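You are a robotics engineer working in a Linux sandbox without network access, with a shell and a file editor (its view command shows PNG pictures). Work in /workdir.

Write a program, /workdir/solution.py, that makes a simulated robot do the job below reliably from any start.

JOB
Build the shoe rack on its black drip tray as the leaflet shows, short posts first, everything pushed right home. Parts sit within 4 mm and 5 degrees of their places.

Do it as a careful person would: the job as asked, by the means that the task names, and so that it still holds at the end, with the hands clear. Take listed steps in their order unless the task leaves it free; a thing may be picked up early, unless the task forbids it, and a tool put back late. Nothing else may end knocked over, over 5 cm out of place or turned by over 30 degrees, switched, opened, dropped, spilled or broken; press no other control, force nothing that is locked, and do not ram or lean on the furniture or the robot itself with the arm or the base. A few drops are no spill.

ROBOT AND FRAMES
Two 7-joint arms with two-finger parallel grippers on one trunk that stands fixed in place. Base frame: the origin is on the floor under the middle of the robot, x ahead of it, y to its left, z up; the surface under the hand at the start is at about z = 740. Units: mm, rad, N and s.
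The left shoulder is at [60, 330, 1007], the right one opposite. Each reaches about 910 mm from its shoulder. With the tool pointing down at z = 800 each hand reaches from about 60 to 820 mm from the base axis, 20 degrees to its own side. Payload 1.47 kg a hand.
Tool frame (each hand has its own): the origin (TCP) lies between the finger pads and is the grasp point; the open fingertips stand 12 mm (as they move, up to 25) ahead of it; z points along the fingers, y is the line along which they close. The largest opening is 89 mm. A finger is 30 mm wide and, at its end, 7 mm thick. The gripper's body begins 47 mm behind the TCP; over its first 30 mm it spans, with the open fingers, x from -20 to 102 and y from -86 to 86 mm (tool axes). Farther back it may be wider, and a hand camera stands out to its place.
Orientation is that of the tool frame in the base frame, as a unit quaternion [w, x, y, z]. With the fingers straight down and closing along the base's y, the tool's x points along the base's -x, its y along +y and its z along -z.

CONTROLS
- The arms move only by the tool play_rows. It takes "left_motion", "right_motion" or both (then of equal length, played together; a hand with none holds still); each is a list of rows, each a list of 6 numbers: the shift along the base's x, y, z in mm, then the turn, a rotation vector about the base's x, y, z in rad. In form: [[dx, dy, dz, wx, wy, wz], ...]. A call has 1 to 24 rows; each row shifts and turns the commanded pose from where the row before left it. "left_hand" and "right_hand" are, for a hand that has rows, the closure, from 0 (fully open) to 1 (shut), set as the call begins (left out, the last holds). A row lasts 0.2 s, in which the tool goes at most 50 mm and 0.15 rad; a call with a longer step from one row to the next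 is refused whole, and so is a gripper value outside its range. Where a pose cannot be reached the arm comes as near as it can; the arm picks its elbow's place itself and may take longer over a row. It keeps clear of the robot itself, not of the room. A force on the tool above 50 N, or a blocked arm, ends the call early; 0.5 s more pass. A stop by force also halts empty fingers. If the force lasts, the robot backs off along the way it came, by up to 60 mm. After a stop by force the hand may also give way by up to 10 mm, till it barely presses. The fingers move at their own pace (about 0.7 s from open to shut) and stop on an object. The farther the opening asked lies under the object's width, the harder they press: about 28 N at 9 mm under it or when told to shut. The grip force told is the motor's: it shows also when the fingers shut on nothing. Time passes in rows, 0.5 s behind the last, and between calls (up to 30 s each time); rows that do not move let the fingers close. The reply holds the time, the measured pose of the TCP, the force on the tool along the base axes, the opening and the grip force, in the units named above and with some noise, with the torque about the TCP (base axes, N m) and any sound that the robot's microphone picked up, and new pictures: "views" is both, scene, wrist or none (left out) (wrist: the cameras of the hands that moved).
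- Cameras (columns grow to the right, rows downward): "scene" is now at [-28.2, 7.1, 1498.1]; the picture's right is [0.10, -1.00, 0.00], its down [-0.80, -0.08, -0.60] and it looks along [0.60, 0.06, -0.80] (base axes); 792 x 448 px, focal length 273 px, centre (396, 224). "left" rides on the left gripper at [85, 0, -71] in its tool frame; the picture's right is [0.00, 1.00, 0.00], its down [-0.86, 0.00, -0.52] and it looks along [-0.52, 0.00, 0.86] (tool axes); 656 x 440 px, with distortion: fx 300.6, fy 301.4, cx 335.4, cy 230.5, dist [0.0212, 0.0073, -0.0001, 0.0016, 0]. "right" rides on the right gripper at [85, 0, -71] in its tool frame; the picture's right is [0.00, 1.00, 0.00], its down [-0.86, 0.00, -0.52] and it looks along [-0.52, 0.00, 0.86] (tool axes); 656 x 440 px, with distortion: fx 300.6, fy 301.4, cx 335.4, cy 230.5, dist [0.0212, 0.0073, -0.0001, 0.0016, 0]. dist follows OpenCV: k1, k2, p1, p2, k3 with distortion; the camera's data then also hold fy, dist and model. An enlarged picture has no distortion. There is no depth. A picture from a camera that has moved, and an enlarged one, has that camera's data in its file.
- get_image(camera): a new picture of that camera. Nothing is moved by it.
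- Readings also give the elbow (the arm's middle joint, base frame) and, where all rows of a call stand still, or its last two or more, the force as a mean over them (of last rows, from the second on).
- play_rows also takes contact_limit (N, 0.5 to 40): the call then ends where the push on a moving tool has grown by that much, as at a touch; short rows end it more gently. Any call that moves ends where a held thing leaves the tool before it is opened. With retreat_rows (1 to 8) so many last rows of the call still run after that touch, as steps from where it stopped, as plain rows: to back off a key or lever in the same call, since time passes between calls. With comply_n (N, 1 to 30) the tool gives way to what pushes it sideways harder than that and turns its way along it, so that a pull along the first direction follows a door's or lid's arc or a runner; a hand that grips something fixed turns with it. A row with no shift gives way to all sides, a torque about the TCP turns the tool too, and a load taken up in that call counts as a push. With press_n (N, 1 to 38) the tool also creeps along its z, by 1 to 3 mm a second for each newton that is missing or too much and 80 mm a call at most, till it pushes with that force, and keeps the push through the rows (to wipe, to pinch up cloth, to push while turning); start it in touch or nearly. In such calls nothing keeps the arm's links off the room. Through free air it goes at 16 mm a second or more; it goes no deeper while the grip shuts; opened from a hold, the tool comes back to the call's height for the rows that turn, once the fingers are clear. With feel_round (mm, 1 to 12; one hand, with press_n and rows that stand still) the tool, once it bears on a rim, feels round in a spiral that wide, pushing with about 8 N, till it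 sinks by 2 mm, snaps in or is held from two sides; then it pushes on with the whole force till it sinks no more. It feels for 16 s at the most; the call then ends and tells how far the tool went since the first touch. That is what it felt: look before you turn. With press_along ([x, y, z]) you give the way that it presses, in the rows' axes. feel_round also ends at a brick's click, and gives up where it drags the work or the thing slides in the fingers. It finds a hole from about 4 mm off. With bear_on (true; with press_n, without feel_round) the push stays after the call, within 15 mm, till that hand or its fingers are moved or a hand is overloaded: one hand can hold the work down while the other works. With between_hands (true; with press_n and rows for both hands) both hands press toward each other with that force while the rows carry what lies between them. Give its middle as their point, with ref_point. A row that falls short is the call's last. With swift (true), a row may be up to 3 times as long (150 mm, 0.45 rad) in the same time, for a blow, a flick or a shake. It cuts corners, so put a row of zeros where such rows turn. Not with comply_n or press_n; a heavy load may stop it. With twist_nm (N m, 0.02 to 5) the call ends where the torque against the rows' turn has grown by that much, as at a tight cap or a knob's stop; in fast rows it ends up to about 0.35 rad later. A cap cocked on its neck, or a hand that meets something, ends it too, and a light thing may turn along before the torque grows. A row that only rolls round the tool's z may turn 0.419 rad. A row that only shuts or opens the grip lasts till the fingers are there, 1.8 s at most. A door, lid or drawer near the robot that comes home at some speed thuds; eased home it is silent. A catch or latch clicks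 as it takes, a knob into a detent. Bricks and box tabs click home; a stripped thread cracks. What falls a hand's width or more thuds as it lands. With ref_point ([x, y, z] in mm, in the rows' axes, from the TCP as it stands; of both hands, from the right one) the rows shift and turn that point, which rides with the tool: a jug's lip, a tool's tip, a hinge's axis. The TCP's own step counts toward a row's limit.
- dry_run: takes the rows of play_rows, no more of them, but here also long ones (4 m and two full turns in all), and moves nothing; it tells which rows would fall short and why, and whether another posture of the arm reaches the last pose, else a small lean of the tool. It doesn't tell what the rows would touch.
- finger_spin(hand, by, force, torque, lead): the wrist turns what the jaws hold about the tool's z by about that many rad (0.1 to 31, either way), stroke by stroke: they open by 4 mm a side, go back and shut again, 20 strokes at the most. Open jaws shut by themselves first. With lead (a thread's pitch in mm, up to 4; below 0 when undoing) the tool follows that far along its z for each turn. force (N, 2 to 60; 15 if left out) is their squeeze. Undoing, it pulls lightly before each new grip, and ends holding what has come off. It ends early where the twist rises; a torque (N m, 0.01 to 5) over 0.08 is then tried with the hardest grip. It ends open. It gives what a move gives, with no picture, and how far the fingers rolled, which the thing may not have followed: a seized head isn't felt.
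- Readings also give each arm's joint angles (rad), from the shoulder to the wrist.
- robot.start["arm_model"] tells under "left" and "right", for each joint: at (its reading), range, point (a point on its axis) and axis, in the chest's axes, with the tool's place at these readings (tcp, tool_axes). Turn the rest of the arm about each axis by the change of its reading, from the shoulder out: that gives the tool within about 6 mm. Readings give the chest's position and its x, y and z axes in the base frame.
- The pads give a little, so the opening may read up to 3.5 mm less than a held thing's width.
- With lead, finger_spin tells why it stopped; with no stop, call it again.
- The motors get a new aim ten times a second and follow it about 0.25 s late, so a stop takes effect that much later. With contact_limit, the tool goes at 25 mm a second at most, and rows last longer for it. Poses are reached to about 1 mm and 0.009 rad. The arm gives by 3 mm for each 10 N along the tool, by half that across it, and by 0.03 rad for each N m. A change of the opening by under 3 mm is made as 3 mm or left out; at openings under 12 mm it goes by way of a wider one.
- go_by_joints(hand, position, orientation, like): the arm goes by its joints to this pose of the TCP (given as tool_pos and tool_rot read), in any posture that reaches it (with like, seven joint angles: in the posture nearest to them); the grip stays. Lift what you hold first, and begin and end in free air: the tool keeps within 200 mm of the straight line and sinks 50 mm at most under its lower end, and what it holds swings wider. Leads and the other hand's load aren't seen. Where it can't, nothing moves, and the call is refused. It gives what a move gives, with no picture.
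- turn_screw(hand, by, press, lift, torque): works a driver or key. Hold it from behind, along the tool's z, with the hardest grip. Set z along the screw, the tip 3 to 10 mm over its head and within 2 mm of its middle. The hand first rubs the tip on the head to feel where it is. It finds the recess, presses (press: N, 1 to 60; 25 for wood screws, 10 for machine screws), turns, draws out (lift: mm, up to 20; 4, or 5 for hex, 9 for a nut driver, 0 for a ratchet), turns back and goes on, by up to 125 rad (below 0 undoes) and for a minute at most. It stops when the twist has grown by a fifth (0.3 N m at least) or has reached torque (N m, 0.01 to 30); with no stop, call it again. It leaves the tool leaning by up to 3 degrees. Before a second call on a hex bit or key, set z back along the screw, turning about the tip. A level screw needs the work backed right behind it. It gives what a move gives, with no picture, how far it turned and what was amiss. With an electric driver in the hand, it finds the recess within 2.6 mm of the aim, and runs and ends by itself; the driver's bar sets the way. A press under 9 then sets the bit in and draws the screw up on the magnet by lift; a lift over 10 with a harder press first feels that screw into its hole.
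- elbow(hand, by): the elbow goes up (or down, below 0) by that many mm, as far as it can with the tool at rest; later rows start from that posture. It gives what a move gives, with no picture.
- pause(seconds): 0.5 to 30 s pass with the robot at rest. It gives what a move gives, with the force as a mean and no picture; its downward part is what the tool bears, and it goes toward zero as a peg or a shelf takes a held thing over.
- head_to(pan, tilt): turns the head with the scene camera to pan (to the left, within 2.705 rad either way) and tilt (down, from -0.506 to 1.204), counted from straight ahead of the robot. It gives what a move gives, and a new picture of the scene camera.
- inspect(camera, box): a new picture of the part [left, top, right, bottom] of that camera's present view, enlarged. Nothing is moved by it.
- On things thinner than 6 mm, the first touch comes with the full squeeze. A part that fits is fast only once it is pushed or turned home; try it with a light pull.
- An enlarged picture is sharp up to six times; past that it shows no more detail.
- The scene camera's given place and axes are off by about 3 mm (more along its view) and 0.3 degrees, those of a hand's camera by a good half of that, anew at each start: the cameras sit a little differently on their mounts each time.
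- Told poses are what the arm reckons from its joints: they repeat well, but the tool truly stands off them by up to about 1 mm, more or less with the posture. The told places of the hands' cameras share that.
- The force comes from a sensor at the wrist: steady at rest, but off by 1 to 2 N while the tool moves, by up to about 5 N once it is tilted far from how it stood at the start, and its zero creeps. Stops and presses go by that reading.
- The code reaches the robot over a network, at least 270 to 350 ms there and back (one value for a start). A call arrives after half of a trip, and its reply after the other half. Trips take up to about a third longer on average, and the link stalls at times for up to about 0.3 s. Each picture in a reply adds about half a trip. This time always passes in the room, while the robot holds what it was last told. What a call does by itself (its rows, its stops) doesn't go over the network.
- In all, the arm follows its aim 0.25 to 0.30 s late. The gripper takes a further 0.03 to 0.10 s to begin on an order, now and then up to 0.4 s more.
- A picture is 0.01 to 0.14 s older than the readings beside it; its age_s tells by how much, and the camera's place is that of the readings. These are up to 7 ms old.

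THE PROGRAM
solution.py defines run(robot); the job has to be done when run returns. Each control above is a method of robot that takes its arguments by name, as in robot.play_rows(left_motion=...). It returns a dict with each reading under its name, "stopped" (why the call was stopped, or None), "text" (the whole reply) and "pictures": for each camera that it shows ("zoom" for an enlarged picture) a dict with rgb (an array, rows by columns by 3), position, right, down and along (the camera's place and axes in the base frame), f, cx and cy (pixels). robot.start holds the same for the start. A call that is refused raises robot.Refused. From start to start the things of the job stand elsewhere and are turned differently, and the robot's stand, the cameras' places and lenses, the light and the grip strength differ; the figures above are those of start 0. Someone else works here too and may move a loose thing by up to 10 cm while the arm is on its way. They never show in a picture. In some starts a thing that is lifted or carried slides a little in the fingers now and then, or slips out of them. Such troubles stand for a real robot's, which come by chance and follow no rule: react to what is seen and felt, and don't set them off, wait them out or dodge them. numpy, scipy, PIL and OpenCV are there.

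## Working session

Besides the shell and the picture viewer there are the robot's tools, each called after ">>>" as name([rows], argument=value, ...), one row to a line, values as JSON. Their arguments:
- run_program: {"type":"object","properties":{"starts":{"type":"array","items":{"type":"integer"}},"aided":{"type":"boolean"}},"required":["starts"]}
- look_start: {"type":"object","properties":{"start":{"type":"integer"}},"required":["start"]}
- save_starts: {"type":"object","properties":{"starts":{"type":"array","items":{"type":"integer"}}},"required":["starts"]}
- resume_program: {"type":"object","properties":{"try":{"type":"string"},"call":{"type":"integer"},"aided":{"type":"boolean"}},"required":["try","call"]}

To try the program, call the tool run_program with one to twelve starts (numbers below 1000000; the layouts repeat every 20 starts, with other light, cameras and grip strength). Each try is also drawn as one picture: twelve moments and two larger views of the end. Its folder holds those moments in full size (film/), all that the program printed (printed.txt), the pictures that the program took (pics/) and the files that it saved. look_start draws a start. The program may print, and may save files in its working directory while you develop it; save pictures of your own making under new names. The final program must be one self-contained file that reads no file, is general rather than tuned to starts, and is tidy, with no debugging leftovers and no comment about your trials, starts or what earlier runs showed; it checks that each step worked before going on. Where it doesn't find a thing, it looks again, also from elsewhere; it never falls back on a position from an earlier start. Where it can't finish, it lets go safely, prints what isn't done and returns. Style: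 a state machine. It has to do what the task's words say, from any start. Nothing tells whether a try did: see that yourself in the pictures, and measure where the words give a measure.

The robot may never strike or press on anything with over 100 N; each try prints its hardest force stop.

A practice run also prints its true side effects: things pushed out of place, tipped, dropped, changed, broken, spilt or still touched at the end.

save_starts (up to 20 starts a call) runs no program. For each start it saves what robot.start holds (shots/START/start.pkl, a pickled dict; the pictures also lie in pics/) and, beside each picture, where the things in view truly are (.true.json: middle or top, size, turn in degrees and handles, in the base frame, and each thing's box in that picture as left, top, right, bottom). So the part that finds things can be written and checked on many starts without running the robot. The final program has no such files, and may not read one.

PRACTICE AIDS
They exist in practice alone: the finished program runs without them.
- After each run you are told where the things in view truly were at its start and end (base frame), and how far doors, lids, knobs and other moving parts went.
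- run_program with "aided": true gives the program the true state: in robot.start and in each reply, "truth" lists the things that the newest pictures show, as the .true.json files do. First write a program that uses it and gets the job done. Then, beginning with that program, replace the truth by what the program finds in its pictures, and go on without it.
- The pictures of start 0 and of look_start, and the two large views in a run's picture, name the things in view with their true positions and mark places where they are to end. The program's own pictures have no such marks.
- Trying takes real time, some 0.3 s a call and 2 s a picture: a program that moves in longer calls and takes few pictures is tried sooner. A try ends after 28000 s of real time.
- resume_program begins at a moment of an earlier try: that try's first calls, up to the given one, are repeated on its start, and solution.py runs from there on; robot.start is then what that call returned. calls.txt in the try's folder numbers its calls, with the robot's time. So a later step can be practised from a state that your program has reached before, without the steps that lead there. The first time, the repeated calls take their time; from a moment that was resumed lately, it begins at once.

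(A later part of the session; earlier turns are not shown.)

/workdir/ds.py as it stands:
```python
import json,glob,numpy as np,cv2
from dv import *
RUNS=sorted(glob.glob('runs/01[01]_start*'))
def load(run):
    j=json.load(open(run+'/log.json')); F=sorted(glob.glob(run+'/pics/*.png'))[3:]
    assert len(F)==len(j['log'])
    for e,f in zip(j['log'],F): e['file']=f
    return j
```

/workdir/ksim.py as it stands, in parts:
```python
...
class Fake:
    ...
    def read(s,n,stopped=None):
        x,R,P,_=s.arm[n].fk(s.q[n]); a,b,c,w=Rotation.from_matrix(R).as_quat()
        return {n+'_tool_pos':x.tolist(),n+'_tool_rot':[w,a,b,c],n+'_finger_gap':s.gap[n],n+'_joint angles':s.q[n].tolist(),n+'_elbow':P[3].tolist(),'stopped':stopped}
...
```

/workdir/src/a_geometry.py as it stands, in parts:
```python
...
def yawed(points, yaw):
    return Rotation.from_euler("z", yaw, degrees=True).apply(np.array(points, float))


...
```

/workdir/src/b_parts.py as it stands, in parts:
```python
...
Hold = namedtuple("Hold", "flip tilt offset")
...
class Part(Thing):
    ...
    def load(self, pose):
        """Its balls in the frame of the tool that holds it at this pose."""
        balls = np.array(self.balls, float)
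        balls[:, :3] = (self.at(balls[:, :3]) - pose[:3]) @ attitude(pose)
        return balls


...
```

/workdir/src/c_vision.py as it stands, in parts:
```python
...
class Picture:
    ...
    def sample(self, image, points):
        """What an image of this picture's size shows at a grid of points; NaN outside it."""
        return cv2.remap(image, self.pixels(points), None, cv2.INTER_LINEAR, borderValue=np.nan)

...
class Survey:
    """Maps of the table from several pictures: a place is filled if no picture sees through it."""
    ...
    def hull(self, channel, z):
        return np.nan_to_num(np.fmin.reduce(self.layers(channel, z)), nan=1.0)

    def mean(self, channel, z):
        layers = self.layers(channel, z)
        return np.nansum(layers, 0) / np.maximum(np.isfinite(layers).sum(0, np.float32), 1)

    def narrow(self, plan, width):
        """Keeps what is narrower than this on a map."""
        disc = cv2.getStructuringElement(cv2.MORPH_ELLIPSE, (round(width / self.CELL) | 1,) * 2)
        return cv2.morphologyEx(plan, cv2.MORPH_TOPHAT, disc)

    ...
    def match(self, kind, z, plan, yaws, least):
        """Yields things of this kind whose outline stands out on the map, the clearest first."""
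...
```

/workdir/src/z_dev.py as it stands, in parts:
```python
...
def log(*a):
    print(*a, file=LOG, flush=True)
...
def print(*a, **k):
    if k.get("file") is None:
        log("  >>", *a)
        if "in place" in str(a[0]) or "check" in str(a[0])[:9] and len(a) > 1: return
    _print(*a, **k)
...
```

>>> run_program(starts=[10,12,7,6,8,9,11,14], aided=true)

```text
start 10: the program ran to its end; ended at 1213 s after 703 calls; force stops 0; side effects: none; picture: runs/017_start10/film.png
truly, at the start (base frame, mm): rack drip tray middle [675.0, 4.0, 754.0], turned -89.0 degrees; short post middle [443.0, 54.0, 775.0], turned -85.0 degrees; short post middle [447.0, 10.0, 775.0], turned -85.0 degrees; short post middle [451.0, -34.0, 775.0], turned -85.0 degrees; short post middle [455.0, -79.0, 775.0], turned -85.0 degrees; side rail middle [610.0, 226.0, 762.0], turned -92.0 degrees; side rail middle [637.0, 293.0, 762.0], turned -89.0 degrees; shelf tube middle [504.0, -268.0, 760.0], turned 14.0 degrees; shelf tube middle [515.0, -310.0, 760.0], turned 14.0 degrees; shelf tube middle [525.0, -351.0, 760.0], turned 14.0 degrees; long post middle [428.0, 232.0, 815.0], turned -85.0 degrees; long post middle [432.0, 187.0, 815.0], turned -85.0 degrees; long post middle [436.0, 143.0, 815.0], turned -85.0 degrees; long post middle [440.0, 99.0, 815.0], turned -85.0 degrees; side rail middle [735.0, 381.0, 762.0], turned -95.0 degrees; side rail middle [519.0, 481.0, 762.0], turned -88.0 degrees
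truly, at the end (base frame, mm): rack drip tray middle [674.0, 4.0, 754.0], turned -89.0 degrees; short post middle [580.0, -159.0, 779.0], turned -112.0 degrees; short post middle [573.0, 161.0, 779.0], turned -83.0 degrees; short post middle [769.0, 166.0, 779.0], turned -53.0 degrees; short post middle [776.0, -154.0, 779.0], turned -111.0 degrees; side rail middle [671.0, 159.0, 970.0], turned -89.0 degrees; side rail middle [678.0, -150.0, 970.0], turned 91.0 degrees; shelf tube middle [735.0, 5.0, 820.0], turned 91.0 degrees; shelf tube middle [674.0, 4.0, 820.0], turned 91.0 degrees; shelf tube middle [674.0, 5.0, 974.0], turned 91.0 degrees; long post middle [769.0, 166.0, 893.0], turned -38.0 degrees; long post middle [573.0, 162.0, 893.0], turned -84.0 degrees; long post middle [580.0, -158.0, 893.0], turned -129.0 degrees; long post middle [776.0, -153.0, 893.0], turned -129.0 degrees; side rail middle [671.0, 159.0, 816.0], turned -89.0 degrees; side rail middle [678.0, -151.0, 816.0], turned 91.0 degrees
The rack is built.
clock 1212.8 calls 703

start 12: the program ran to its end; ended at 1886 s after 1038 calls; force stops 0; side effects: none; picture: runs/017_start12/film.png
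truly, at the start (base frame, mm): rack drip tray middle [670.0, 11.0, 754.0], turned -87.0 degrees; short post middle [468.0, 104.0, 775.0], turned -88.0 degrees; short post middle [470.0, 60.0, 775.0], turned -88.0 degrees; short post middle [472.0, 15.0, 775.0], turned -88.0 degrees; short post middle [473.0, -29.0, 775.0], turned -88.0 degrees; side rail middle [655.0, 246.0, 762.0], turned -86.0 degrees; side rail middle [631.0, 314.0, 762.0], turned -88.0 degrees; shelf tube middle [676.0, -277.0, 760.0], turned 18.0 degrees; shelf tube middle [689.0, -318.0, 760.0], turned 18.0 degrees; shelf tube middle [702.0, -359.0, 760.0], turned 18.0 degrees; long post middle [461.0, 282.0, 815.0], turned -88.0 degrees; long post middle [462.0, 238.0, 815.0], turned -88.0 degrees; long post middle [464.0, 193.0, 815.0], turned -88.0 degrees; long post middle [466.0, 149.0, 815.0], turned -88.0 degrees; side rail middle [631.0, 385.0, 762.0], turned -87.0 degrees; side rail middle [556.0, 513.0, 762.0], turned -129.0 degrees
truly, at the end (base frame, mm): rack drip tray middle [671.0, 10.0, 754.0], turned -87.0 degrees; short post middle [566.0, 165.0, 779.0], turned -70.0 degrees; short post middle [581.0, -154.0, 779.0], turned -102.0 degrees; side rail middle [664.0, 165.0, 816.0], turned -87.0 degrees; side rail middle [679.0, -145.0, 970.0], turned 93.0 degrees; shelf tube middle [732.0, 12.0, 820.0], turned 93.0 degrees; shelf tube middle [671.0, 9.0, 974.0], turned 93.0 degrees; shelf tube middle [701.0, -357.0, 760.0], turned 18.0 degrees; long post middle [566.0, 164.0, 893.0], turned -101.0 degrees; long post middle [777.0, -145.0, 893.0], turned -145.0 degrees; long post middle [762.0, 174.0, 893.0], turned -40.0 degrees; long post middle [581.0, -154.0, 893.0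], turned -115.0 degrees; side rail middle [679.0, -145.0, 816.0], turned 93.0 degrees; side rail middle [664.0, 164.0, 970.0], turned -87.0 degrees; shelf tube middle [671.0, 10.0, 820.0], turned 93.0 degrees; shelf tube middle [612.0, 7.0, 820.0], turned 93.0 degrees
fetch: nothing is to be seen where expected at [ 539. -368.  760.]
plan: no shelf tube is to be seen
plan: no shelf tube is to be seen
plan: no shelf tube is to be seen
plan: no shelf tube is to be seen
plan: no shelf tube is to be seen
plan: no shelf tube is to be seen
plan: no shelf tube is to be seen
plan: no shelf tube is to be seen
plan: no shelf tube is to be seen
plan: no shelf tube is to be seen
plan: no shelf tube is to be seen
plan: no shelf tube is to be seen
plan: no shelf tube is to be seen
Not done: upper near tube, top tier upright
clock 1886.0 calls 1038

start 7: the program ran to its end; ended at 1224 s after 653 calls; force stops 0; side effects: none; picture: runs/017_start7/film.png
truly, at the start (base frame, mm): rack drip tray middle [658.0, 167.0, 754.0], turned -96.0 degrees; short post middle [437.0, 159.0, 775.0], turned -98.0 degrees; short post middle [431.0, 115.0, 775.0], turned -98.0 degrees; short post middle [424.0, 71.0, 775.0], turned -98.0 degrees; short post middle [418.0, 27.0, 775.0], turned -98.0 degrees; side rail middle [625.0, 399.0, 762.0], turned -87.0 degrees; side rail middle [669.0, 461.0, 762.0], turned -89.0 degrees; shelf tube middle [658.0, -115.0, 760.0], turned -6.0 degrees; shelf tube middle [654.0, -158.0, 760.0], turned -6.0 degrees; shelf tube middle [650.0, -201.0, 760.0], turned -6.0 degrees; long post middle [463.0, 335.0, 815.0], turned -98.0 degrees; long post middle [457.0, 291.0, 815.0], turned -98.0 degrees; long post middle [450.0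, 247.0, 815.0], turned -98.0 degrees; long post middle [444.0, 203.0, 815.0], turned -98.0 degrees; side rail middle [684.0, 566.0, 762.0], turned -79.0 degrees; side rail middle [503.0, 706.0, 762.0], turned 86.0 degrees
truly, at the end (base frame, mm): rack drip tray middle [659.0, 169.0, 754.0], turned -96.0 degrees; short post middle [545.0, 21.0, 779.0], turned -73.0 degrees; short post middle [739.0, -1.0, 779.0], turned -133.0 degrees; short post middle [774.0, 318.0, 779.0], turned -59.0 degrees; short post middle [579.0, 339.0, 779.0], turned -44.0 degrees; side rail middle [643.0, 15.0, 816.0], turned 84.0 degrees; side rail middle [676.0, 324.0, 816.0], turned -96.0 degrees; shelf tube middle [720.0, 164.0, 820.0], turned -96.0 degrees; shelf tube middle [599.0, 178.0, 974.0], turned 84.0 degrees; shelf tube middle [660.0, 171.0, 974.0], turned 84.0 degrees; long post middle [774.0, 318.0, 893.0], turned -30.0 degrees; long post middle [579.0, 339.0, 893.0], turned -90.0 degrees; long post middle [544.0, 22.0, 893.0], turned -119.0 degrees; long post middle [739.0, 0.0, 893.0], turned -150.0 degrees; side rail middle [676.0, 324.0, 970.0], turned -96.0 degrees; side rail middle [642.0, 17.0, 970.0], turned 84.0 degrees
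The rack is built.
clock 1224.0 calls 653

start 6: the program ran to its end; ended at 1288 s after 729 calls; force stops 0; side effects: none; picture: runs/017_start6/film.png
truly, at the start (base frame, mm): rack drip tray middle [592.0, 162.0, 754.0], turned -90.0 degrees; short post middle [394.0, 292.0, 775.0], turned -84.0 degrees; short post middle [398.0, 248.0, 775.0], turned -84.0 degrees; short post middle [403.0, 204.0, 775.0], turned -84.0 degrees; short post middle [407.0, 160.0, 775.0], turned -84.0 degrees; side rail middle [627.0, 393.0, 762.0], turned -84.0 degrees; side rail middle [599.0, 462.0, 762.0], turned -88.0 degrees; shelf tube middle [498.0, -96.0, 760.0], turned 11.0 degrees; shelf tube middle [506.0, -139.0, 760.0], turned 11.0 degrees; shelf tube middle [514.0, -181.0, 760.0], turned 11.0 degrees; long post middle [376.0, 469.0, 815.0], turned -84.0 degrees; long post middle [380.0, 425.0, 815.0], turned -84.0 degrees; long post middle [385.0, 381.0, 815.0], turned -84.0 degrees; long post middle [389.0, 337.0, 815.0], turned -84.0 degrees; side rail middle [529.0, 548.0, 762.0], turned -83.0 degrees; side rail middle [476.0, 657.0, 762.0], turned -79.0 degrees
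truly, at the end (base frame, mm): rack drip tray middle [592.0, 162.0, 754.0], turned -90.0 degrees; short post middle [493.0, 321.0, 779.0], turned -39.0 degrees; short post middle [689.0, 322.0, 779.0], turned -40.0 degrees; side rail middle [591.0, 316.0, 970.0], turned -90.0 degrees; side rail middle [592.0, 7.0, 816.0], turned 90.0 degrees; shelf tube middle [651.0, 162.0, 820.0], turned -90.0 degrees; shelf tube middle [651.0, 162.0, 974.0], turned -90.0 degrees; shelf tube middle [531.0, 161.0, 974.0], turned 90.0 degrees; long post middle [689.0, 322.0, 893.0], turned -38.0 degrees; long post middle [494.0, 1.0, 893.0], turned -69.0 degrees; long post middle [493.0, 321.0, 893.0], turned -39.0 degrees; long post middle [690.0, 3.0, 893.0], turned -114.0 degrees; side rail middle [592.0, 7.0, 970.0], turned 91.0 degrees; side rail middle [591.0, 317.0, 816.0], turned -90.0 degrees; shelf tube middle [591.0, 162.0, 974.0], turned 90.0 degrees; shelf tube middle [532.0, 162.0, 820.0], turned 90.0 degrees
fetch: the fingers did not close on the side rail
The rack is built.
clock 1287.8 calls 729

start 8: the program ran to its end; ended at 1256 s after 705 calls; force stops 0; side effects: none; picture: runs/017_start8/film.png
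truly, at the start (base frame, mm): rack drip tray middle [635.0, 88.0, 754.0], turned -91.0 degrees; short post middle [381.0, 155.0, 775.0], turned -89.0 degrees; short post middle [382.0, 110.0, 775.0], turned -89.0 degrees; short post middle [383.0, 66.0, 775.0], turned -89.0 degrees; short post middle [383.0, 21.0, 775.0], turned -89.0 degrees; side rail middle [604.0, 322.0, 762.0], turned -96.0 degrees; side rail middle [588.0, 416.0, 762.0], turned -92.0 degrees; shelf tube middle [622.0, -171.0, 760.0], turned 9.0 degrees; shelf tube middle [629.0, -214.0, 760.0], turned 9.0 degrees; shelf tube middle [636.0, -256.0, 760.0], turned 9.0 degrees; long post middle [379.0, 333.0, 815.0], turned -89.0 degrees; long post middle [380.0, 288.0, 815.0], turned -89.0 degrees; long post middle [380.0, 244.0, 815.0], turned -89.0 degrees; long post middle [381.0, 199.0, 815.0], turned -89.0 degrees; side rail middle [601.0, 475.0, 762.0], turned -90.0 degrees; side rail middle [546.0, 590.0, 762.0], turned -127.0 degrees
truly, at the end (base frame, mm): rack drip tray middle [637.0, 88.0, 754.0], turned -91.0 degrees; short post middle [537.0, -71.0, 779.0], turned -92.0 degrees; short post middle [733.0, -73.0, 779.0], turned -137.0 degrees; short post middle [737.0, 247.0, 779.0], turned -47.0 degrees; short post middle [541.0, 249.0, 779.0], turned -58.0 degrees; side rail middle [639.0, 243.0, 816.0], turned -91.0 degrees; side rail middle [635.0, -67.0, 816.0], turned 89.0 degrees; shelf tube middle [577.0, 88.0, 974.0], turned 89.0 degrees; shelf tube middle [637.0, 87.0, 974.0], turned 89.0 degrees; shelf tube middle [697.0, 87.0, 974.0], turned 89.0 degrees; long post middle [737.0, 246.0, 893.0], turned -30.0 degrees; long post middle [541.0, 248.0, 893.0], turned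 -30.0 degrees; long post middle [537.0, -71.0, 893.0], turned -120.0 degrees; side rail middle [639.0, 242.0, 970.0], turned -91.0 degrees; side rail middle [635.0, -67.0, 970.0], turned 89.0 degrees; shelf tube middle [578.0, 89.0, 820.0], turned 89.0 degrees
fetch: nothing is to be seen where expected at [700. 478. 784.]
The rack is built.
clock 1256.3 calls 705

start 9: the program ran to its end; ended at 1289 s after 739 calls; force stops 0; side effects: none; picture: runs/017_start9/film.png
truly, at the start (base frame, mm): rack drip tray middle [645.0, 98.0, 754.0], turned -94.0 degrees; short post middle [422.0, 121.0, 775.0], turned -90.0 degrees; short post middle [422.0, 76.0, 775.0], turned -90.0 degrees; short post middle [422.0, 32.0, 775.0], turned -90.0 degrees; short post middle [422.0, -13.0, 775.0], turned -90.0 degrees; side rail middle [686.0, 338.0, 762.0], turned 81.0 degrees; side rail middle [671.0, 459.0, 762.0], turned 79.0 degrees; shelf tube middle [608.0, -149.0, 760.0], turned 2.0 degrees; shelf tube middle [609.0, -192.0, 760.0], turned 2.0 degrees; shelf tube middle [611.0, -235.0, 760.0], turned 2.0 degrees; long post middle [422.0, 299.0, 815.0], turned -90.0 degrees; long post middle [422.0, 254.0, 815.0], turned -90.0 degrees; long post middle [422.0, 210.0, 815.0], turned -90.0 degrees; long post middle [422.0, 165.0, 815.0], turned -90.0 degrees; side rail middle [654.0, 645.0, 762.0], turned -96.0 degrees; side rail middle [672.0, 565.0, 762.0], turned -88.0 degrees
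truly, at the end (base frame, mm): rack drip tray middle [646.0, 97.0, 754.0], turned -93.0 degrees; short post middle [558.0, 263.0, 779.0], turned -79.0 degrees; short post middle [539.0, -57.0, 779.0], turned -109.0 degrees; side rail middle [637.0, -58.0, 816.0], turned 87.0 degrees; side rail middle [637.0, -58.0, 970.0], turned 87.0 degrees; shelf tube middle [587.0, 100.0, 974.0], turned 87.0 degrees; shelf tube middle [647.0, 96.0, 974.0], turned 87.0 degrees; shelf tube middle [706.0, 93.0, 974.0], turned 87.0 degrees; long post middle [754.0, 250.0, 893.0], turned -47.0 degrees; long post middle [735.0, -68.0, 893.0], turned -139.0 degrees; long post middle [558.0, 262.0, 893.0], turned -64.0 degrees; long post middle [539.0, -57.0, 893.0], turned -109.0 degrees; side rail middle [656.0, 250.0, 970.0], turned -93.0 degrees; side rail middle [656.0, 252.0, 816.0], turned -93.0 degrees; shelf tube middle [586.0, 100.0, 820.0], turned 87.0 degrees; shelf tube middle [647.0, 97.0, 820.0], turned 86.0 degrees
seat: the shelf tube does not go into its seat
The rack is built.
clock 1288.8 calls 739

start 11: the program ran to its end; ended at 1481 s after 827 calls; force stops 0; side effects: none; picture: runs/017_start11/film.png
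truly, at the start (base frame, mm): rack drip tray middle [590.0, 40.0, 754.0], turned -88.0 degrees; short post middle [400.0, 95.0, 775.0], turned -85.0 degrees; short post middle [404.0, 50.0, 775.0], turned -85.0 degrees; short post middle [408.0, 6.0, 775.0], turned -85.0 degrees; short post middle [412.0, -38.0, 775.0], turned -85.0 degrees; side rail middle [600.0, 276.0, 762.0], turned -81.0 degrees; side rail middle [591.0, 346.0, 762.0], turned -90.0 degrees; shelf tube middle [580.0, -201.0, 760.0], turned -5.0 degrees; shelf tube middle [577.0, -243.0, 760.0], turned -5.0 degrees; shelf tube middle [573.0, -286.0, 760.0], turned -5.0 degrees; long post middle [384.0, 272.0, 815.0], turned -85.0 degrees; long post middle [388.0, 228.0, 815.0], turned -85.0 degrees; long post middle [392.0, 183.0, 815.0], turned -85.0 degrees; long post middle [396.0, 139.0, 815.0], turned -85.0 degrees; side rail middle [601.0, 449.0, 762.0], turned -82.0 degrees; side rail middle [676.0, 565.0, 762.0], turned -102.0 degrees
truly, at the end (base frame, mm): rack drip tray middle [590.0, 38.0, 754.0], turned -88.0 degrees; short post middle [694.0, -118.0, 779.0], turned -127.0 degrees; short post middle [499.0, -126.0, 779.0], turned -83.0 degrees; side rail middle [597.0, -117.0, 816.0], turned 92.0 degrees; side rail middle [597.0, -118.0, 970.0], turned 92.0 degrees; shelf tube middle [530.0, 35.0, 974.0], turned 93.0 degrees; shelf tube middle [590.0, 38.0, 974.0], turned 93.0 degrees; shelf tube middle [650.0, 39.0, 974.0], turned 93.0 degrees; long post middle [695.0, -118.0, 893.0], turned -142.0 degrees; long post middle [499.0, -126.0, 893.0], turned -142.0 degrees; long post middle [485.0, 196.0, 893.0], turned -96.0 degrees; long post middle [681.0, 200.0, 893.0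], turned -37.0 degrees; side rail middle [584.0, 193.0, 816.0], turned -88.0 degrees; side rail middle [583.0, 193.0, 970.0], turned -89.0 degrees; shelf tube middle [530.0, 35.0, 820.0], turned 92.0 degrees; shelf tube middle [590.0, 38.0, 820.0], turned 92.0 degrees
fetch: nothing is to be seen where expected at [ 415. -316.  760.]
Not done: top tier upright
clock 1481.0 calls 827

start 14: the program ran to its end; ended at 1204 s after 665 calls; force stops 0; side effects: none; picture: runs/017_start14/film.png
truly, at the start (base frame, mm): rack drip tray middle [551.0, 53.0, 754.0], turned -92.0 degrees; short post middle [346.0, 23.0, 775.0], turned -96.0 degrees; short post middle [342.0, -22.0, 775.0], turned -96.0 degrees; short post middle [337.0, -66.0, 775.0], turned -96.0 degrees; short post middle [333.0, -110.0, 775.0], turned -96.0 degrees; side rail middle [575.0, 291.0, 762.0], turned -95.0 degrees; side rail middle [518.0, 362.0, 762.0], turned -92.0 degrees; shelf tube middle [503.0, -201.0, 760.0], turned 10.0 degrees; shelf tube middle [510.0, -244.0, 760.0], turned 10.0 degrees; shelf tube middle [518.0, -286.0, 760.0], turned 10.0 degrees; long post middle [364.0, 200.0, 815.0], turned -96.0 degrees; long post middle [359.0, 155.0, 815.0], turned -96.0 degrees; long post middle [355.0, 111.0, 815.0], turned -96.0 degrees; long post middle [350.0, 67.0, 815.0], turned -96.0 degrees; side rail middle [493.0, 432.0, 762.0], turned -94.0 degrees; side rail middle [594.0, 553.0, 762.0], turned -116.0 degrees
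truly, at the end (base frame, mm): rack drip tray middle [552.0, 52.0, 754.0], turned -92.0 degrees; short post middle [461.0, 216.0, 779.0], turned -69.0 degrees; short post middle [447.0, -103.0, 779.0], turned -112.0 degrees; short post middle [657.0, 208.0, 779.0], turned -52.0 degrees; side rail middle [559.0, 207.0, 816.0], turned -92.0 degrees; side rail middle [546.0, -102.0, 970.0], turned 88.0 degrees; shelf tube middle [493.0, 54.0, 974.0], turned 88.0 degrees; shelf tube middle [552.0, 52.0, 974.0], turned 88.0 degrees; shelf tube middle [612.0, 49.0, 974.0], turned 88.0 degrees; long post middle [643.0, -111.0, 893.0], turned -144.0 degrees; long post middle [447.0, -103.0, 893.0], turned -128.0 degrees; long post middle [461.0, 215.0, 893.0], turned -53.0 degrees; long post middle [657.0, 207.0, 893.0], turned -38.0 degrees; side rail middle [545.0, -103.0, 816.0], turned 88.0 degrees; side rail middle [559.0, 206.0, 970.0], turned -93.0 degrees; shelf tube middle [493.0, 54.0, 820.0], turned 88.0 degrees
The rack is built.
clock 1203.8 calls 665
```

```bash
cd /workdir
python3 fin.py runs/017_start* | cut -c1-400; grep -h " elbow " runs/017_start1*/log.txt | head -6 | cut -c1-170; sed -n '/straighten/,$p' runs/017_start11/log.txt | grep -E "sight|straighten|TROUBLE" | sed -E 's/slant.*score/sc/; s/tilt.*//' | head -40
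```

```text
runs/017_start10 frsp:1,0,0/0 flsp:0,0,0/0 nrsp:1,-1,0/0 nlsp:0,-1,0/0 lrr:1,0,0/0 llr:0,0,0/0 lft:1,0,0/ lmt:0,0,0/ frlp:1,1,0/1 fllp:0,0,0/0 nrlp:1,0,0/0 nllp:0,0,0/0 urr:1,1,0/1 ulr:0,0,0/0 umt:0,1,0/
runs/017_start11 frsp:0,0,0/0 flsp:-1,1,0/0 nrsp:1,-1,0/0 nlsp:0,0,0/0 lrr:2,0,0/0 llr:-1,0,0/0 frlp:1,0,0/0 fllp:-1,-1,0/1 nrlp:1,-1,0/0 nllp:-1,2,0/1 urr:2,-1,0/0 ulr:-2,0,0/1 uft:0,-1,0/ umt:0,0,0/ unt:0,-1,0/
runs/017_start12 frsp:-1,0,0/0 flsp:0,-1,0/0 nrsp:0,1,0/0 nlsp:1,0,0/0 lrr:0,0,0/0 llr:1,0,0/0 lft:1,-1,0/ frlp:0,0,0/0 fllp:1,-1,0/0 nrlp:0,1,0/0 nllp:1,-1,0/0 urr:0,0,0/0 ulr:1,-1,0/0 umt:0,-1,0/
runs/017_start14 frsp:-1,-1,0/0 flsp:1,0,0/0 nrsp:-2,1,0/0 nlsp:1,1,0/0 lrr:-2,0,0/0 llr:2,0,0/0 frlp:-1,0,0/0 fllp:2,-1,0/0 nrlp:-2,1,0/0 nllp:1,0,0/0 urr:-1,1,0/0 ulr:2,-1,0/1 uft:0,-1,0/ umt:0,0,0/ unt:1,0,0/
runs/017_start6 frsp:0,1,0/0 flsp:-1,0,0/0 nrsp:1,-1,0/0 nlsp:-1,-1,0/0 lrr:0,0,0/0 llr:-1,0,0/0 lft:-1,0,0/ frlp:0,1,0/0 fllp:-1,0,0/0 nrlp:0,-1,0/0 nllp:-1,-1,0/0 urr:0,1,0/0 ulr:-1,-2,0/0 uft:-1,0,0/ unt:-1,-1,0/
runs/017_start7 frsp:-1,-1,0/0 flsp:1,0,0/0 nrsp:0,1,0/0 nlsp:1,1,0/0 lrr:0,1,0/0 llr:1,0,0/0 lft:1,1,0/ frlp:-1,0,0/0 fllp:1,0,0/0 nrlp:-1,2,0/0 nllp:1,1,0/0 urr:-1,3,0/1 ulr:1,0,0/0 umt:1,2,0/ unt:-1,3,0/
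runs/017_start8 frsp:1,1,0/0 flsp:-1,1,0/0 nrsp:1,-1,0/0 nlsp:-1,-1,0/0 lrr:1,0,0/0 llr:-1,0,0/0 frlp:1,1,0/0 fllp:-1,0,0/0 nrlp:1,-1,0/0 nllp:-1,-2,0/0 urr:1,0,0/0 ulr:-1,-1,0/1 uft:0,0,0/ umt:0,-1,0/ unt:0,-1,0/
runs/017_start9 frsp:-1,0,0/0 flsp:2,-1,0/0 nrsp:-1,1,0/0 nlsp:1,1,0/0 lrr:-1,0,0/0 llr:2,0,0/0 frlp:0,0,0/0 fllp:2,-2,0/1 nrlp:-1,1,0/0 nllp:1,0,0/0 urr:-1,0,0/0 ulr:2,-2,0/1 uft:0,-1,0/ umt:1,-1,0/ unt:1,0,0/
    #27 elbow 18: [-4.9, -572.0, 1167.1] -> [4.2, 582.0, 1156.0] moved [0.0, 960.1, 0.3, -0.2, 0.2, 0.4] 1.3s
    #76 elbow -38: [118.2, 393.9, 1292.0] -> [183.0, 442.0, 1254.1] moved [-0.9, 0.2, -0.1, -0.2, -0.0, -0.2] 2.0s
    #183 elbow 50: [-8.0, -568.9, 1171.0] -> [-40.0, 517.0, 1216.0] moved [0.1, 960.0, -0.8, -0.2, 0.1, -0.2] 1.5s
    #205 elbow 98: [-6.0, 571.1, 1168.9] -> [-54.0, 433.8, 1262.0] moved [0.0, -0.3, 0.0, 0.0, -0.1, 0.1] 1.8s
    #218 elbow -82: [230.1, 544.0, 1125.0] -> [238.1, 566.1, 1045.0] moved [0.0, 0.2, -0.3, 0.0, 0.0, 0.0] 1.5s
    #243 elbow 18: [-2.1, 575.2, 1163.8] -> [-17.8, 556.1, 1184.0] moved [0.0, -0.2, -0.2, 0.0, 0.0, 0.0] 1.4s
[1248s #697] straighten
    #699 sight [498.6, -126.3, 992.0] off [0.4, -0.4] sc 0.75 
    #701 sight [694.2, -117.2, 992.0] off [0.3, 0.6] sc 0.69 
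    #705 sight [682.1, 199.1, 992.0] off [1.3, -2.8] sc 0.78 
[1278s #715] straighten
    #719 sight [498.2, -124.2, 992.0] off [0.1, 1.6] sc 0.73 
    #721 sight [694.2, -115.9, 992.0] off [0.2, 1.9] sc 0.75 
    #725 sight [681.9, 199.6, 992.0] off [1.1, -2.3] sc 0.78 
[1314s #735] straighten
    #739 sight [498.1, -124.0, 992.0] off [-0.0, 1.8] sc 0.72 
    #741 sight [694.3, -115.8, 992.0] off [0.3, 2.0] sc 0.72 
    #745 sight [681.6, 199.1, 992.0] off [0.8, -2.9] sc 0.78 
[1348s #755] straighten
    #759 sight [498.4, -126.0, 992.0] off [0.3, -0.2] sc 0.74 
    #761 sight [694.2, -117.7, 992.0] off [0.3, 0.0] sc 0.71 
    #765 sight [681.5, 198.0, 992.0] off [0.7, -3.9] sc 0.78 
[1385s #775] straighten
    #779 sight [498.4, -124.8, 992.0] off [0.3, 1.0] sc 0.74 
    #781 sight [694.3, -116.1, 992.0] off [0.4, 1.6] sc 0.75 
    #785 sight [681.5, 198.7, 992.0] off [0.7, -3.3] sc 0.78 
[1420s #795] straighten
    #799 sight [498.2, -126.2, 992.0] off [0.1, -0.3] sc 0.72 
    #801 sight [694.3, -118.3, 992.0] off [0.3, -0.6] sc 0.70 
    #805 sight [681.9, 196.6, 992.0] off [1.1, -5.4] sc 0.79 
[1454s #815] straighten
    #819 sight [498.4, -126.6, 992.0] off [0.2, -0.8] sc 0.74 
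    #821 sight [694.0, -117.9, 992.0] off [0.1, -0.1] sc 0.71 
    #825 sight [682.0, 197.0, 992.0] off [1.2, -4.9] sc 0.78 
```

```bash
cd /workdir; python3 - <<'E'
import pickle,numpy as np
T=pickle.load(open('runs/017_start11/trace.pkl','rb'))
for t in T:
    if 705<=t['n']<=716 or 785<=t['n']<=796:
        tr=t['truth'] or []
        p=[(x['centre'][:2],x.get('tilt')) for x in tr if x['name']=='long post' and x['centre'][1]>100]
        print(t['n'],t['control'][:7],t['hand'][0],t['pose'].round(1).tolist(),t['gap'],t['force'],str(p).replace('.0','').replace(', ',',') if t['control']=='inspect' else '')
E
grep -E "off .*992.0|992.0\] off|straighten" runs/017_start{10,7,6,8,9,14}/log.txt | awk '/straighten/{on[substr($1,1,18)]=1; printf "\n%s ", substr($1,10,8)} on[substr($1,1,18)] && /sight/{match($0,/off \[[^]]*\]/); printf "%s ", substr($0,RSTART+4,RLENGTH-4)}'
```

```text
705 inspect l [645.7, 199.0, 1022.6, 2.4, 30.0, 0.1] 88.8 None [([486,194],0),([682,201],0)]
706 play_ro l [645.9, 198.9, 1022.7, 2.4, 30.0, 0.1] 42.0 [0.7, 1.7, -0.1] 
707 play_ro l [645.8, 199.1, 1034.8, 2.4, 30.0, -0.0] 42.0 [0.7, 2.0, 0.1] 
708 play_ro l [680.0, 199.6, 1035.8, 2.4, 22.0, 0.2] 42.0 [0.5, 1.5, -0.2] 
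709 play_ro l [678.4, 198.3, 1035.9, 2.4, 22.1, -0.2] 42.0 [0.6, 1.7, -0.6] 
710 play_ro l [677.8, 198.4, 997.1, 2.4, 22.1, -0.3] 42.0 [0.5, 1.8, -0.1] 
711 play_ro l [677.8, 198.4, 997.0, 2.4, 22.1, -0.2] 25.2 [0.6, 2.1, 0.0] 
712 play_ro l [678.0, 201.4, 997.2, 2.3, 21.9, 0.3] 25.2 [0.5, 1.5, 0.2] 
713 play_ro l [678.2, 201.3, 996.1, 2.3, 21.9, 0.3] 42.0 [0.6, 1.4, 0.0] 
714 play_ro l [678.0, 201.5, 1034.1, 2.3, 21.9, 0.3] 42.0 [0.7, 1.9, -0.6] 
715 play_ro l [678.1, 201.8, 1034.3, 2.3, 21.9, 0.3] 88.8 [0.6, 1.8, -0.2] 
716 play_ro l [400.2, 479.8, 1120.7, 0.1, 10.1, 0.1] 88.8 [0.5, 1.5, -0.3] 
785 inspect l [646.0, 199.9, 1023.2, 2.1, 29.8, -0.1] 88.8 None [([486,196],1),([681,201],1)]
786 play_ro l [645.8, 199.9, 1023.3, 2.1, 29.9, -0.2] 41.5 [0.6, 1.9, -0.3] 
787 play_ro l [645.6, 200.2, 1034.5, 2.1, 29.9, -0.2] 41.5 [0.7, 1.9, -0.5] 
788 play_ro l [679.2, 198.1, 1035.9, 2.2, 22.0, -0.2] 41.5 [1.1, 1.1, -0.6] 
789 play_ro l [678.4, 198.1, 1035.8, 2.9, 22.0, 0.4] 41.5 [0.6, 1.3, -0.8] 
790 play_ro l [677.7, 198.6, 996.4, 2.8, 22.0, 0.4] 41.5 [0.7, 1.7, -0.6] 
791 play_ro l [677.8, 198.5, 996.9, 2.9, 22.2, 0.4] 24.8 [0.8, 1.7, -0.6] 
792 play_ro l [677.9, 201.2, 996.8, 2.5, 22.0, -0.3] 24.8 [0.8, 1.0, -0.5] 
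793 play_ro l [678.0, 201.6, 996.8, 2.0, 22.0, -0.3] 42.0 [0.9, 1.9, -0.8] 
794 play_ro l [677.6, 201.2, 1034.3, 1.9, 21.7, -0.3] 42.0 [0.4, 1.5, -0.5] 
795 play_ro l [677.8, 201.5, 1034.2, 1.9, 21.7, -0.3] 88.8 [0.5, 1.4, -0.6] 
796 play_ro l [399.6, 480.0, 1119.6, 0.4, 10.2, 0.4] 88.8 [0.7, 1.2, -0.9] 

start10/ [-0.5, 0.4] [-0.8, 0.3] [-0.2, 0.8] [-0.1, 1.0] 
start7/l [0.2, 1.7] [0.0, 1.9] [0.2, 0.5] [0.2, 0.7] 
start6/l [0.1, 0.3] [0.2, 0.9] [0.0, -1.2] [0.4, -1.0] 
start8/l [-0.3, 1.4] [-0.6, 1.7] [0.8, -1.0] [0.8, -1.6] 
start9/l [-0.3, 1.4] [-0.4, 1.9] [0.2, -1.2] [0.4, -1.1] 
start14/ [-1.0, 1.7] [-1.0, 1.8] [0.5, -1.0] [0.5, -0.4] 
```

```bash
cd /workdir; ls runs/017_start12/pics | tail -22 | tr '\n' ' '; cat t_survey.py | head -30; grep -E "survey$|shelf tube \[" runs/017_start12/log.txt | head -24 | cut -c1-70 | paste -sd' ' | sed 's/   shelf tube//g'; grep -E "survey$|shelf tube \[" runs/017_start11/log.txt | cut -c1-70 | paste -sd' '| sed 's/   shelf tube//g'
```

```text
970_left.json 970_left.png 972_left.json 972_left.png 974_left.json 974_left.png 976_left.json 976_left.png 978_left.json 978_left.png 982_right.json 982_right.png 984_right.json 984_right.png 986_right.json 986_right.png 988_right.json 988_right.png 996_left.json 996_left.png 998_left.json 998_left.png import time,sys,json
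from ds import load,RUNS,ldp
exec(''.join(open(f'src/{n}.py').read() for n in('a_geometry','b_parts','c_vision')))
def pic(f):
    d=json.load(open(f[:-4]+'.json')); d['rgb']=cv2.imread(f)[:,:,::-1]; return Picture(d)
if __name__=='__main__':
  for r in RUNS:
    j=load(r); t0=time.time(); s=Survey([pic(e['file']) for e in j['log'] if e['tag']=='survey'])
    T=[s.tray(),*s.rails_and_tubes()]; o={}; H=list(s.match(Holder,TABLE,s.narrow(s.mean('wood',768),80),np.arange(-90,90,2),.2)); P=np.array([u['centre'] for u in j['things'] if 'post' in u['name']]); print('holder',[round(float(h.score),2) for h in H],yawed(P-H[0].middle,-H[0].yaw)[[P[:,1].argmin(),P[:,1].argmax()],:2].round().tolist())
    for t in T:
        c=[u for u in j['things'] if t.name in u['name']]; u=min(c,key=lambda u:np.linalg.norm(t.middle[:2]-u['centre'][:2]))
        m=t.at((0,4.5,0)) if isinstance(t,Rail) else t.middle; d=np.linalg.norm(m[:2]-u['centre'][:2])
        dy=wrap(t.yaw+90-u['yaw']) if isinstance(t,Rail) else (t.yaw-u['yaw']+45)%90-45 if not isinstance(t,Post) else 0
        o.setdefault(t.name,[]).append(f'{t.score:.2f}'+(f'({d:.0f},{dy:.0f})' if d<30 else f'@{m[0]:.0f},{m[1]:.0f}'))
    print(r,f'{time.time()-t0:.1f}s'); [print('   ',k,*v) for k,v in o.items()]
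    for e in j['log']:
        if e['tag']=='tubeend':
            u=max((u for u in j['things'] if 'tube' in u['name']),key=lambda t:t['centre'][1]); p=pic(e['file'])
            t0=time.time(); f=p.find(Mark(np.array(e['P']),u['yaw']+180,TUBE_END),15); print('    end',p.score,f is not None and yawed(f-e['P'],-u['yaw']).round(1),f'{time.time()-t0:.2f}s')
[0s #0] survey  [742.0, -482.0, 760.0] 18.0 0.57  [726.0, -442.0, 760.0] 18.0 0.56  [686.0, -320.0, 760.0] 18.0 0.55  [676.0, -278.0, 760.0] 18.0 0.54  [712.0, -402.0, 760.0] 18.0 0.49  [702.0, -360.0, 760.0] 18.0 0.47 [586s #319] survey  [738.0, -482.0, 760.0] 18.0 0.56  [726.0, -442.0, 760.0] 18.0 0.5  [714.0, -400.0, 760.0] 18.0 0.45 [1215s #676] survey [1256s #700] survey [1305s #727] survey [1354s #754] survey [1402s #781] survey  [690.0, -316.0, 760.0] 18.0 0.43 [1528s #847] survey [1571s #871] survey [1620s #898] survey [1671s #925] survey [1720s #952] survey [1768s #979] survey [1818s #1006] survey
[0s #0] survey  [562.0, -414.0, 760.0] -4.5 0.65  [568.0, -372.0, 760.0] -4.5 0.62  [582.0, -202.0, 760.0] -4.5 0.6  [578.0, -244.0, 760.0] -4.5 0.6  [570.0, -328.0, 760.0] -4.5 0.56  [574.0, -286.0, 760.0] -4.5 0.55 [587s #327] survey  [582.0, -202.0, 760.0] -4.5 0.68  [576.0, -244.0, 760.0] -4.5 0.67  [572.0, -286.0, 760.0] -4.5 0.58  [568.0, -328.0, 760.0] -4.5 0.58
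```

```bash
cd /workdir; cat > sdat.py <<'E'
# survey data sets: groups of 10 full wrist pictures from run folders, with the truth of tubes
import glob,json,pickle,re,os
exec(''.join(open(f'src/{n}.py').read() for n in('a_geometry','b_parts','c_vision')))
def pic(f):
    d=json.load(open(f[:-4]+'.json')); d['rgb']=cv2.imread(f)[:,:,::-1]; return Picture(d)
def surveys(run):
    F=sorted((f for f in glob.glob(f'runs/{run}/pics/*.png') if re.search(r'/\d+_(left|right).png',f)),key=lambda f:int(os.path.basename(f).split('_')[0]))
    F=[f for f in F if int(os.path.basename(f).split('_')[0])>0]
    return [F[i:i+10] for i in range(0,len(F)-9,10)]
E
python3 - <<'E'
exec(open('sdat.py').read())
S=surveys('017_start12'); print(len(S),[os.path.basename(f) for f in S[2]])
s=Survey([pic(f) for f in S[2]]); s0=Survey([pic(f) for f in S[0]])
def crop(m): return np.clip(m[130:400,80:290]*255,0,255).astype(np.uint8)[::-1,::-1]
maps=[crop(s0.hull('grey',762)),crop(s.hull('grey',762)),crop(s.narrow(s.hull('grey',762),60)),crop(s.mean('blue',762))]
top=cv2.cvtColor(cv2.resize(np.hstack(maps),None,fx=1.56,fy=1.56),cv2.COLOR_GRAY2BGR)
im=np.hstack([cv2.imread(S[2][6])[:300],cv2.imread(S[2][7])[:300]])
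cv2.imwrite('tmp/v.png',np.vstack([im[:,:top.shape[1]],top[:,:im.shape[1]]]))
E
```

```text
14 ['738_left.png', '740_left.png', '742_left.png', '744_left.png', '746_left.png', '748_left.png', '751_right.png', '753_right.png', '755_right.png', '757_right.png']
```

View /workdir/tmp/v.png

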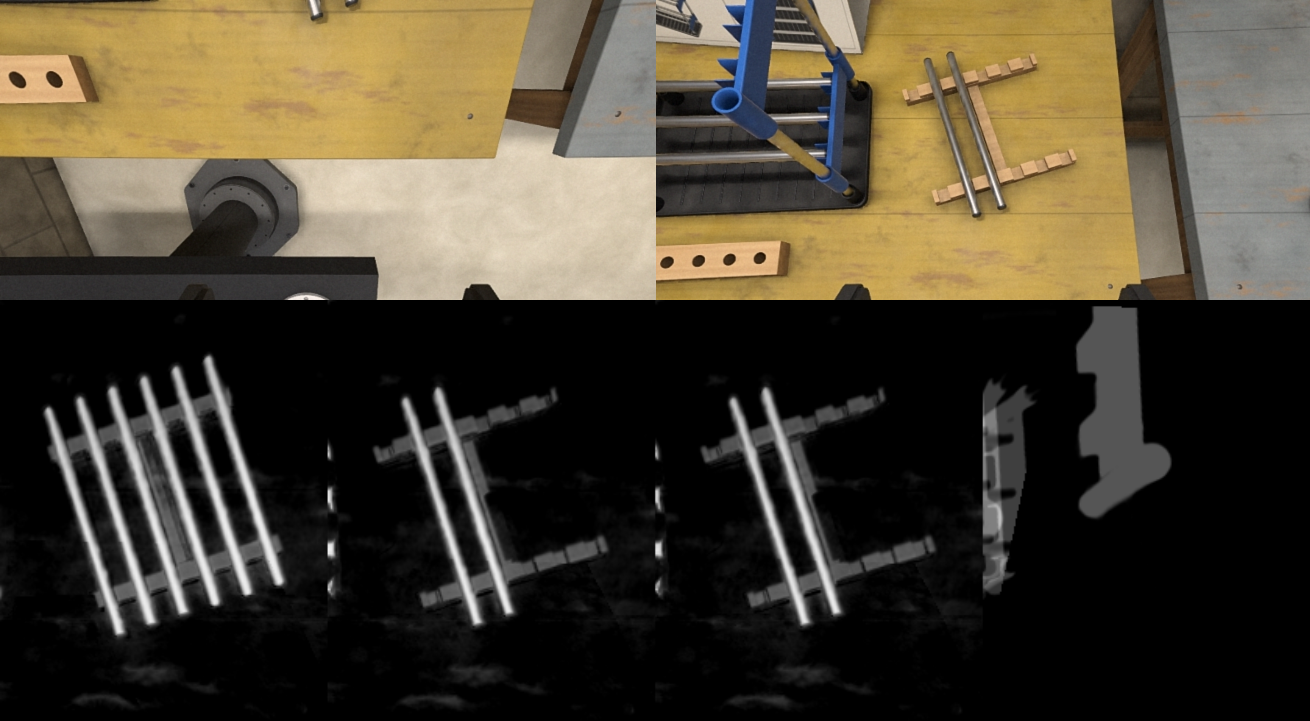

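```bash
cd /workdir; for r in 12 11; do grep -B3 -m1 "TROUBLE nothing" runs/017_start$r/log.txt | cut -c1-130; done; ls runs/017_start12/pics | grep -E "^3(1[0-9]|2[0-3])_zoom.png" | tr '\n' ' '; echo;  ls runs/017_start11/pics | grep -E "^3(1[6-9]|2[0-9])_zoom.png" | tr '\n' ' '; echo; grep -h "not found" runs/01[67]*/log.txt | grep -v -E "890.0\]|810.0\]" | awk '{print $6,$8}' | sort | uniq -c | paste -sd' '; grep -h -E "sight .*760.0\]" runs/017*/log.txt | sed -E 's/.*score ([0-9.]+).*/\1/' | sort | cut -c1-3 | uniq -c | paste -sd' '
```

```text
[572s #313] fetch
    #317 not found [538.6, -367.9, 760.0] score 0.48
    #319 not found [538.6, -367.9, 760.0] score 0.46
  TROUBLE nothing is to be seen where expected at [ 539. -368.  760.]
    #323 elbow 34: [-5.9, -571.0, 1169.0] -> [-34.0, -531.0, 1205.0] moved [-0.1, -0.2, 0.0, -0.1, 0.1, 0.1] 1.5s
    #325 not found [415.5, -315.8, 760.0] score 0.49
    #327 not found [415.5, -315.8, 760.0] score 0.49
  TROUBLE nothing is to be seen where expected at [ 415. -316.  760.]
311_zoom.png 313_zoom.png 315_zoom.png 318_zoom.png 323_zoom.png 
316_zoom.png 326_zoom.png 329_zoom.png 
      1 760.0] 0.10       1 760.0] 0.12       1 760.0] 0.41       1 760.0] 0.43       1 760.0] 0.46       1 760.0] 0.48       3 760.0] 0.49       1 784.0] 0.10       1 784.0] 0.11       2 784.0] 0.17       1 784.0] 0.27       1 784.0] 0.31       1 968.0] 0.45       1 992.0] 0.16
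     48 0.5      48 0.6
```

```bash
cd /workdir; cat >> sdat.py <<'E'
def looks(run):
    """(file, point, found, score, state, label) of every close look"""
    F=sorted((f for f in glob.glob(f'runs/{run}/pics/*.png') if int(os.path.basename(f).split('_')[0])>0),key=lambda f:int(os.path.basename(f).split('_')[0]))
    T=pickle.load(open(f'runs/{run}/trace.pkl','rb')); P=[t for t in T if t['control'] in('inspect','get_image')]
    file={t['n']:(f,t) for t,f in zip(P,F)}; out=[]; label=None; yaw=None
    for l in open(f'runs/{run}/log.txt'):
        m=re.match(r'  move (.*?) (left|right) Hold.*?\) \[.*?\] (-?\d+) ',l)
        if m: label=m.group(1)
        m=re.match(r'    #(\d+) (sight|not found) (\[.*?\]).* score ([\d.]+)',l)
        if m and int(m.group(1)) in file:
            f,t=file[int(m.group(1))]; out.append(dict(file=f,point=np.array(eval(m.group(3))),found=m.group(2)=='sight',score=float(m.group(4)),state=t['state'],label=label,truth=t['truth'],run=run))
    return out
def tube_looks(runs):
    D=[]
    for r in runs:
        L=looks(r); tubes=[]
        for t in pickle.load(open(f'runs/{r}/trace.pkl','rb')):
            tubes=[x for x in t['truth'] or [] if 'tube' in x['name'] and x['centre'][2]<770]
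            if tubes: break
        t=max(tubes,key=lambda t:t['centre'][1]); c=np.array(t['centre'],float)
        for e in L:
            if e['point'][2]==760:
                a=yawed(e['point']-c,-t['yaw']); e['yaw']=t['yaw']+(180 if a[0]<0 else 0); e['along']=abs(a[0]); D.append(e)
    return D
E
python3 - <<'E'
exec(open('sdat.py').read())
R=[os.path.basename(d) for d in sorted(glob.glob('runs/01[67]_*'))]
D=[e for e in tube_looks(R) if abs(e['along']-155)<8]; print(len(D))
D.sort(key=lambda e:e['score']); ims=[]
for e in D[:16]+D[20::len(D)//8][:8]:
    p=pic(e['file']); u,v=np.meshgrid(np.arange(-50,25,.35),np.arange(-26,26,.35)); G=e['point']+yawed(np.c_[u.ravel(),-v.ravel(),0*u.ravel()],e['yaw']).reshape(*u.shape,3)
    im=np.nan_to_num(p.sample(p.rgb,G))[:,:,::-1].astype(np.uint8).copy(); d=yawed(p.eye-e['point'],-e['yaw'])
    cv2.putText(im,f"{e['run'][2:3]}/{e['run'][9:]} {e['score']} {d[0]/d[2]:.1f},{d[1]/d[2]:.1f}",(2,12),0,.42,(0,0,255),1); ims.append(im)
cv2.imwrite('tmp/v.png',np.vstack([np.hstack(ims[i:i+6]) for i in range(0,24,6)]))
E
```

```text
216
```

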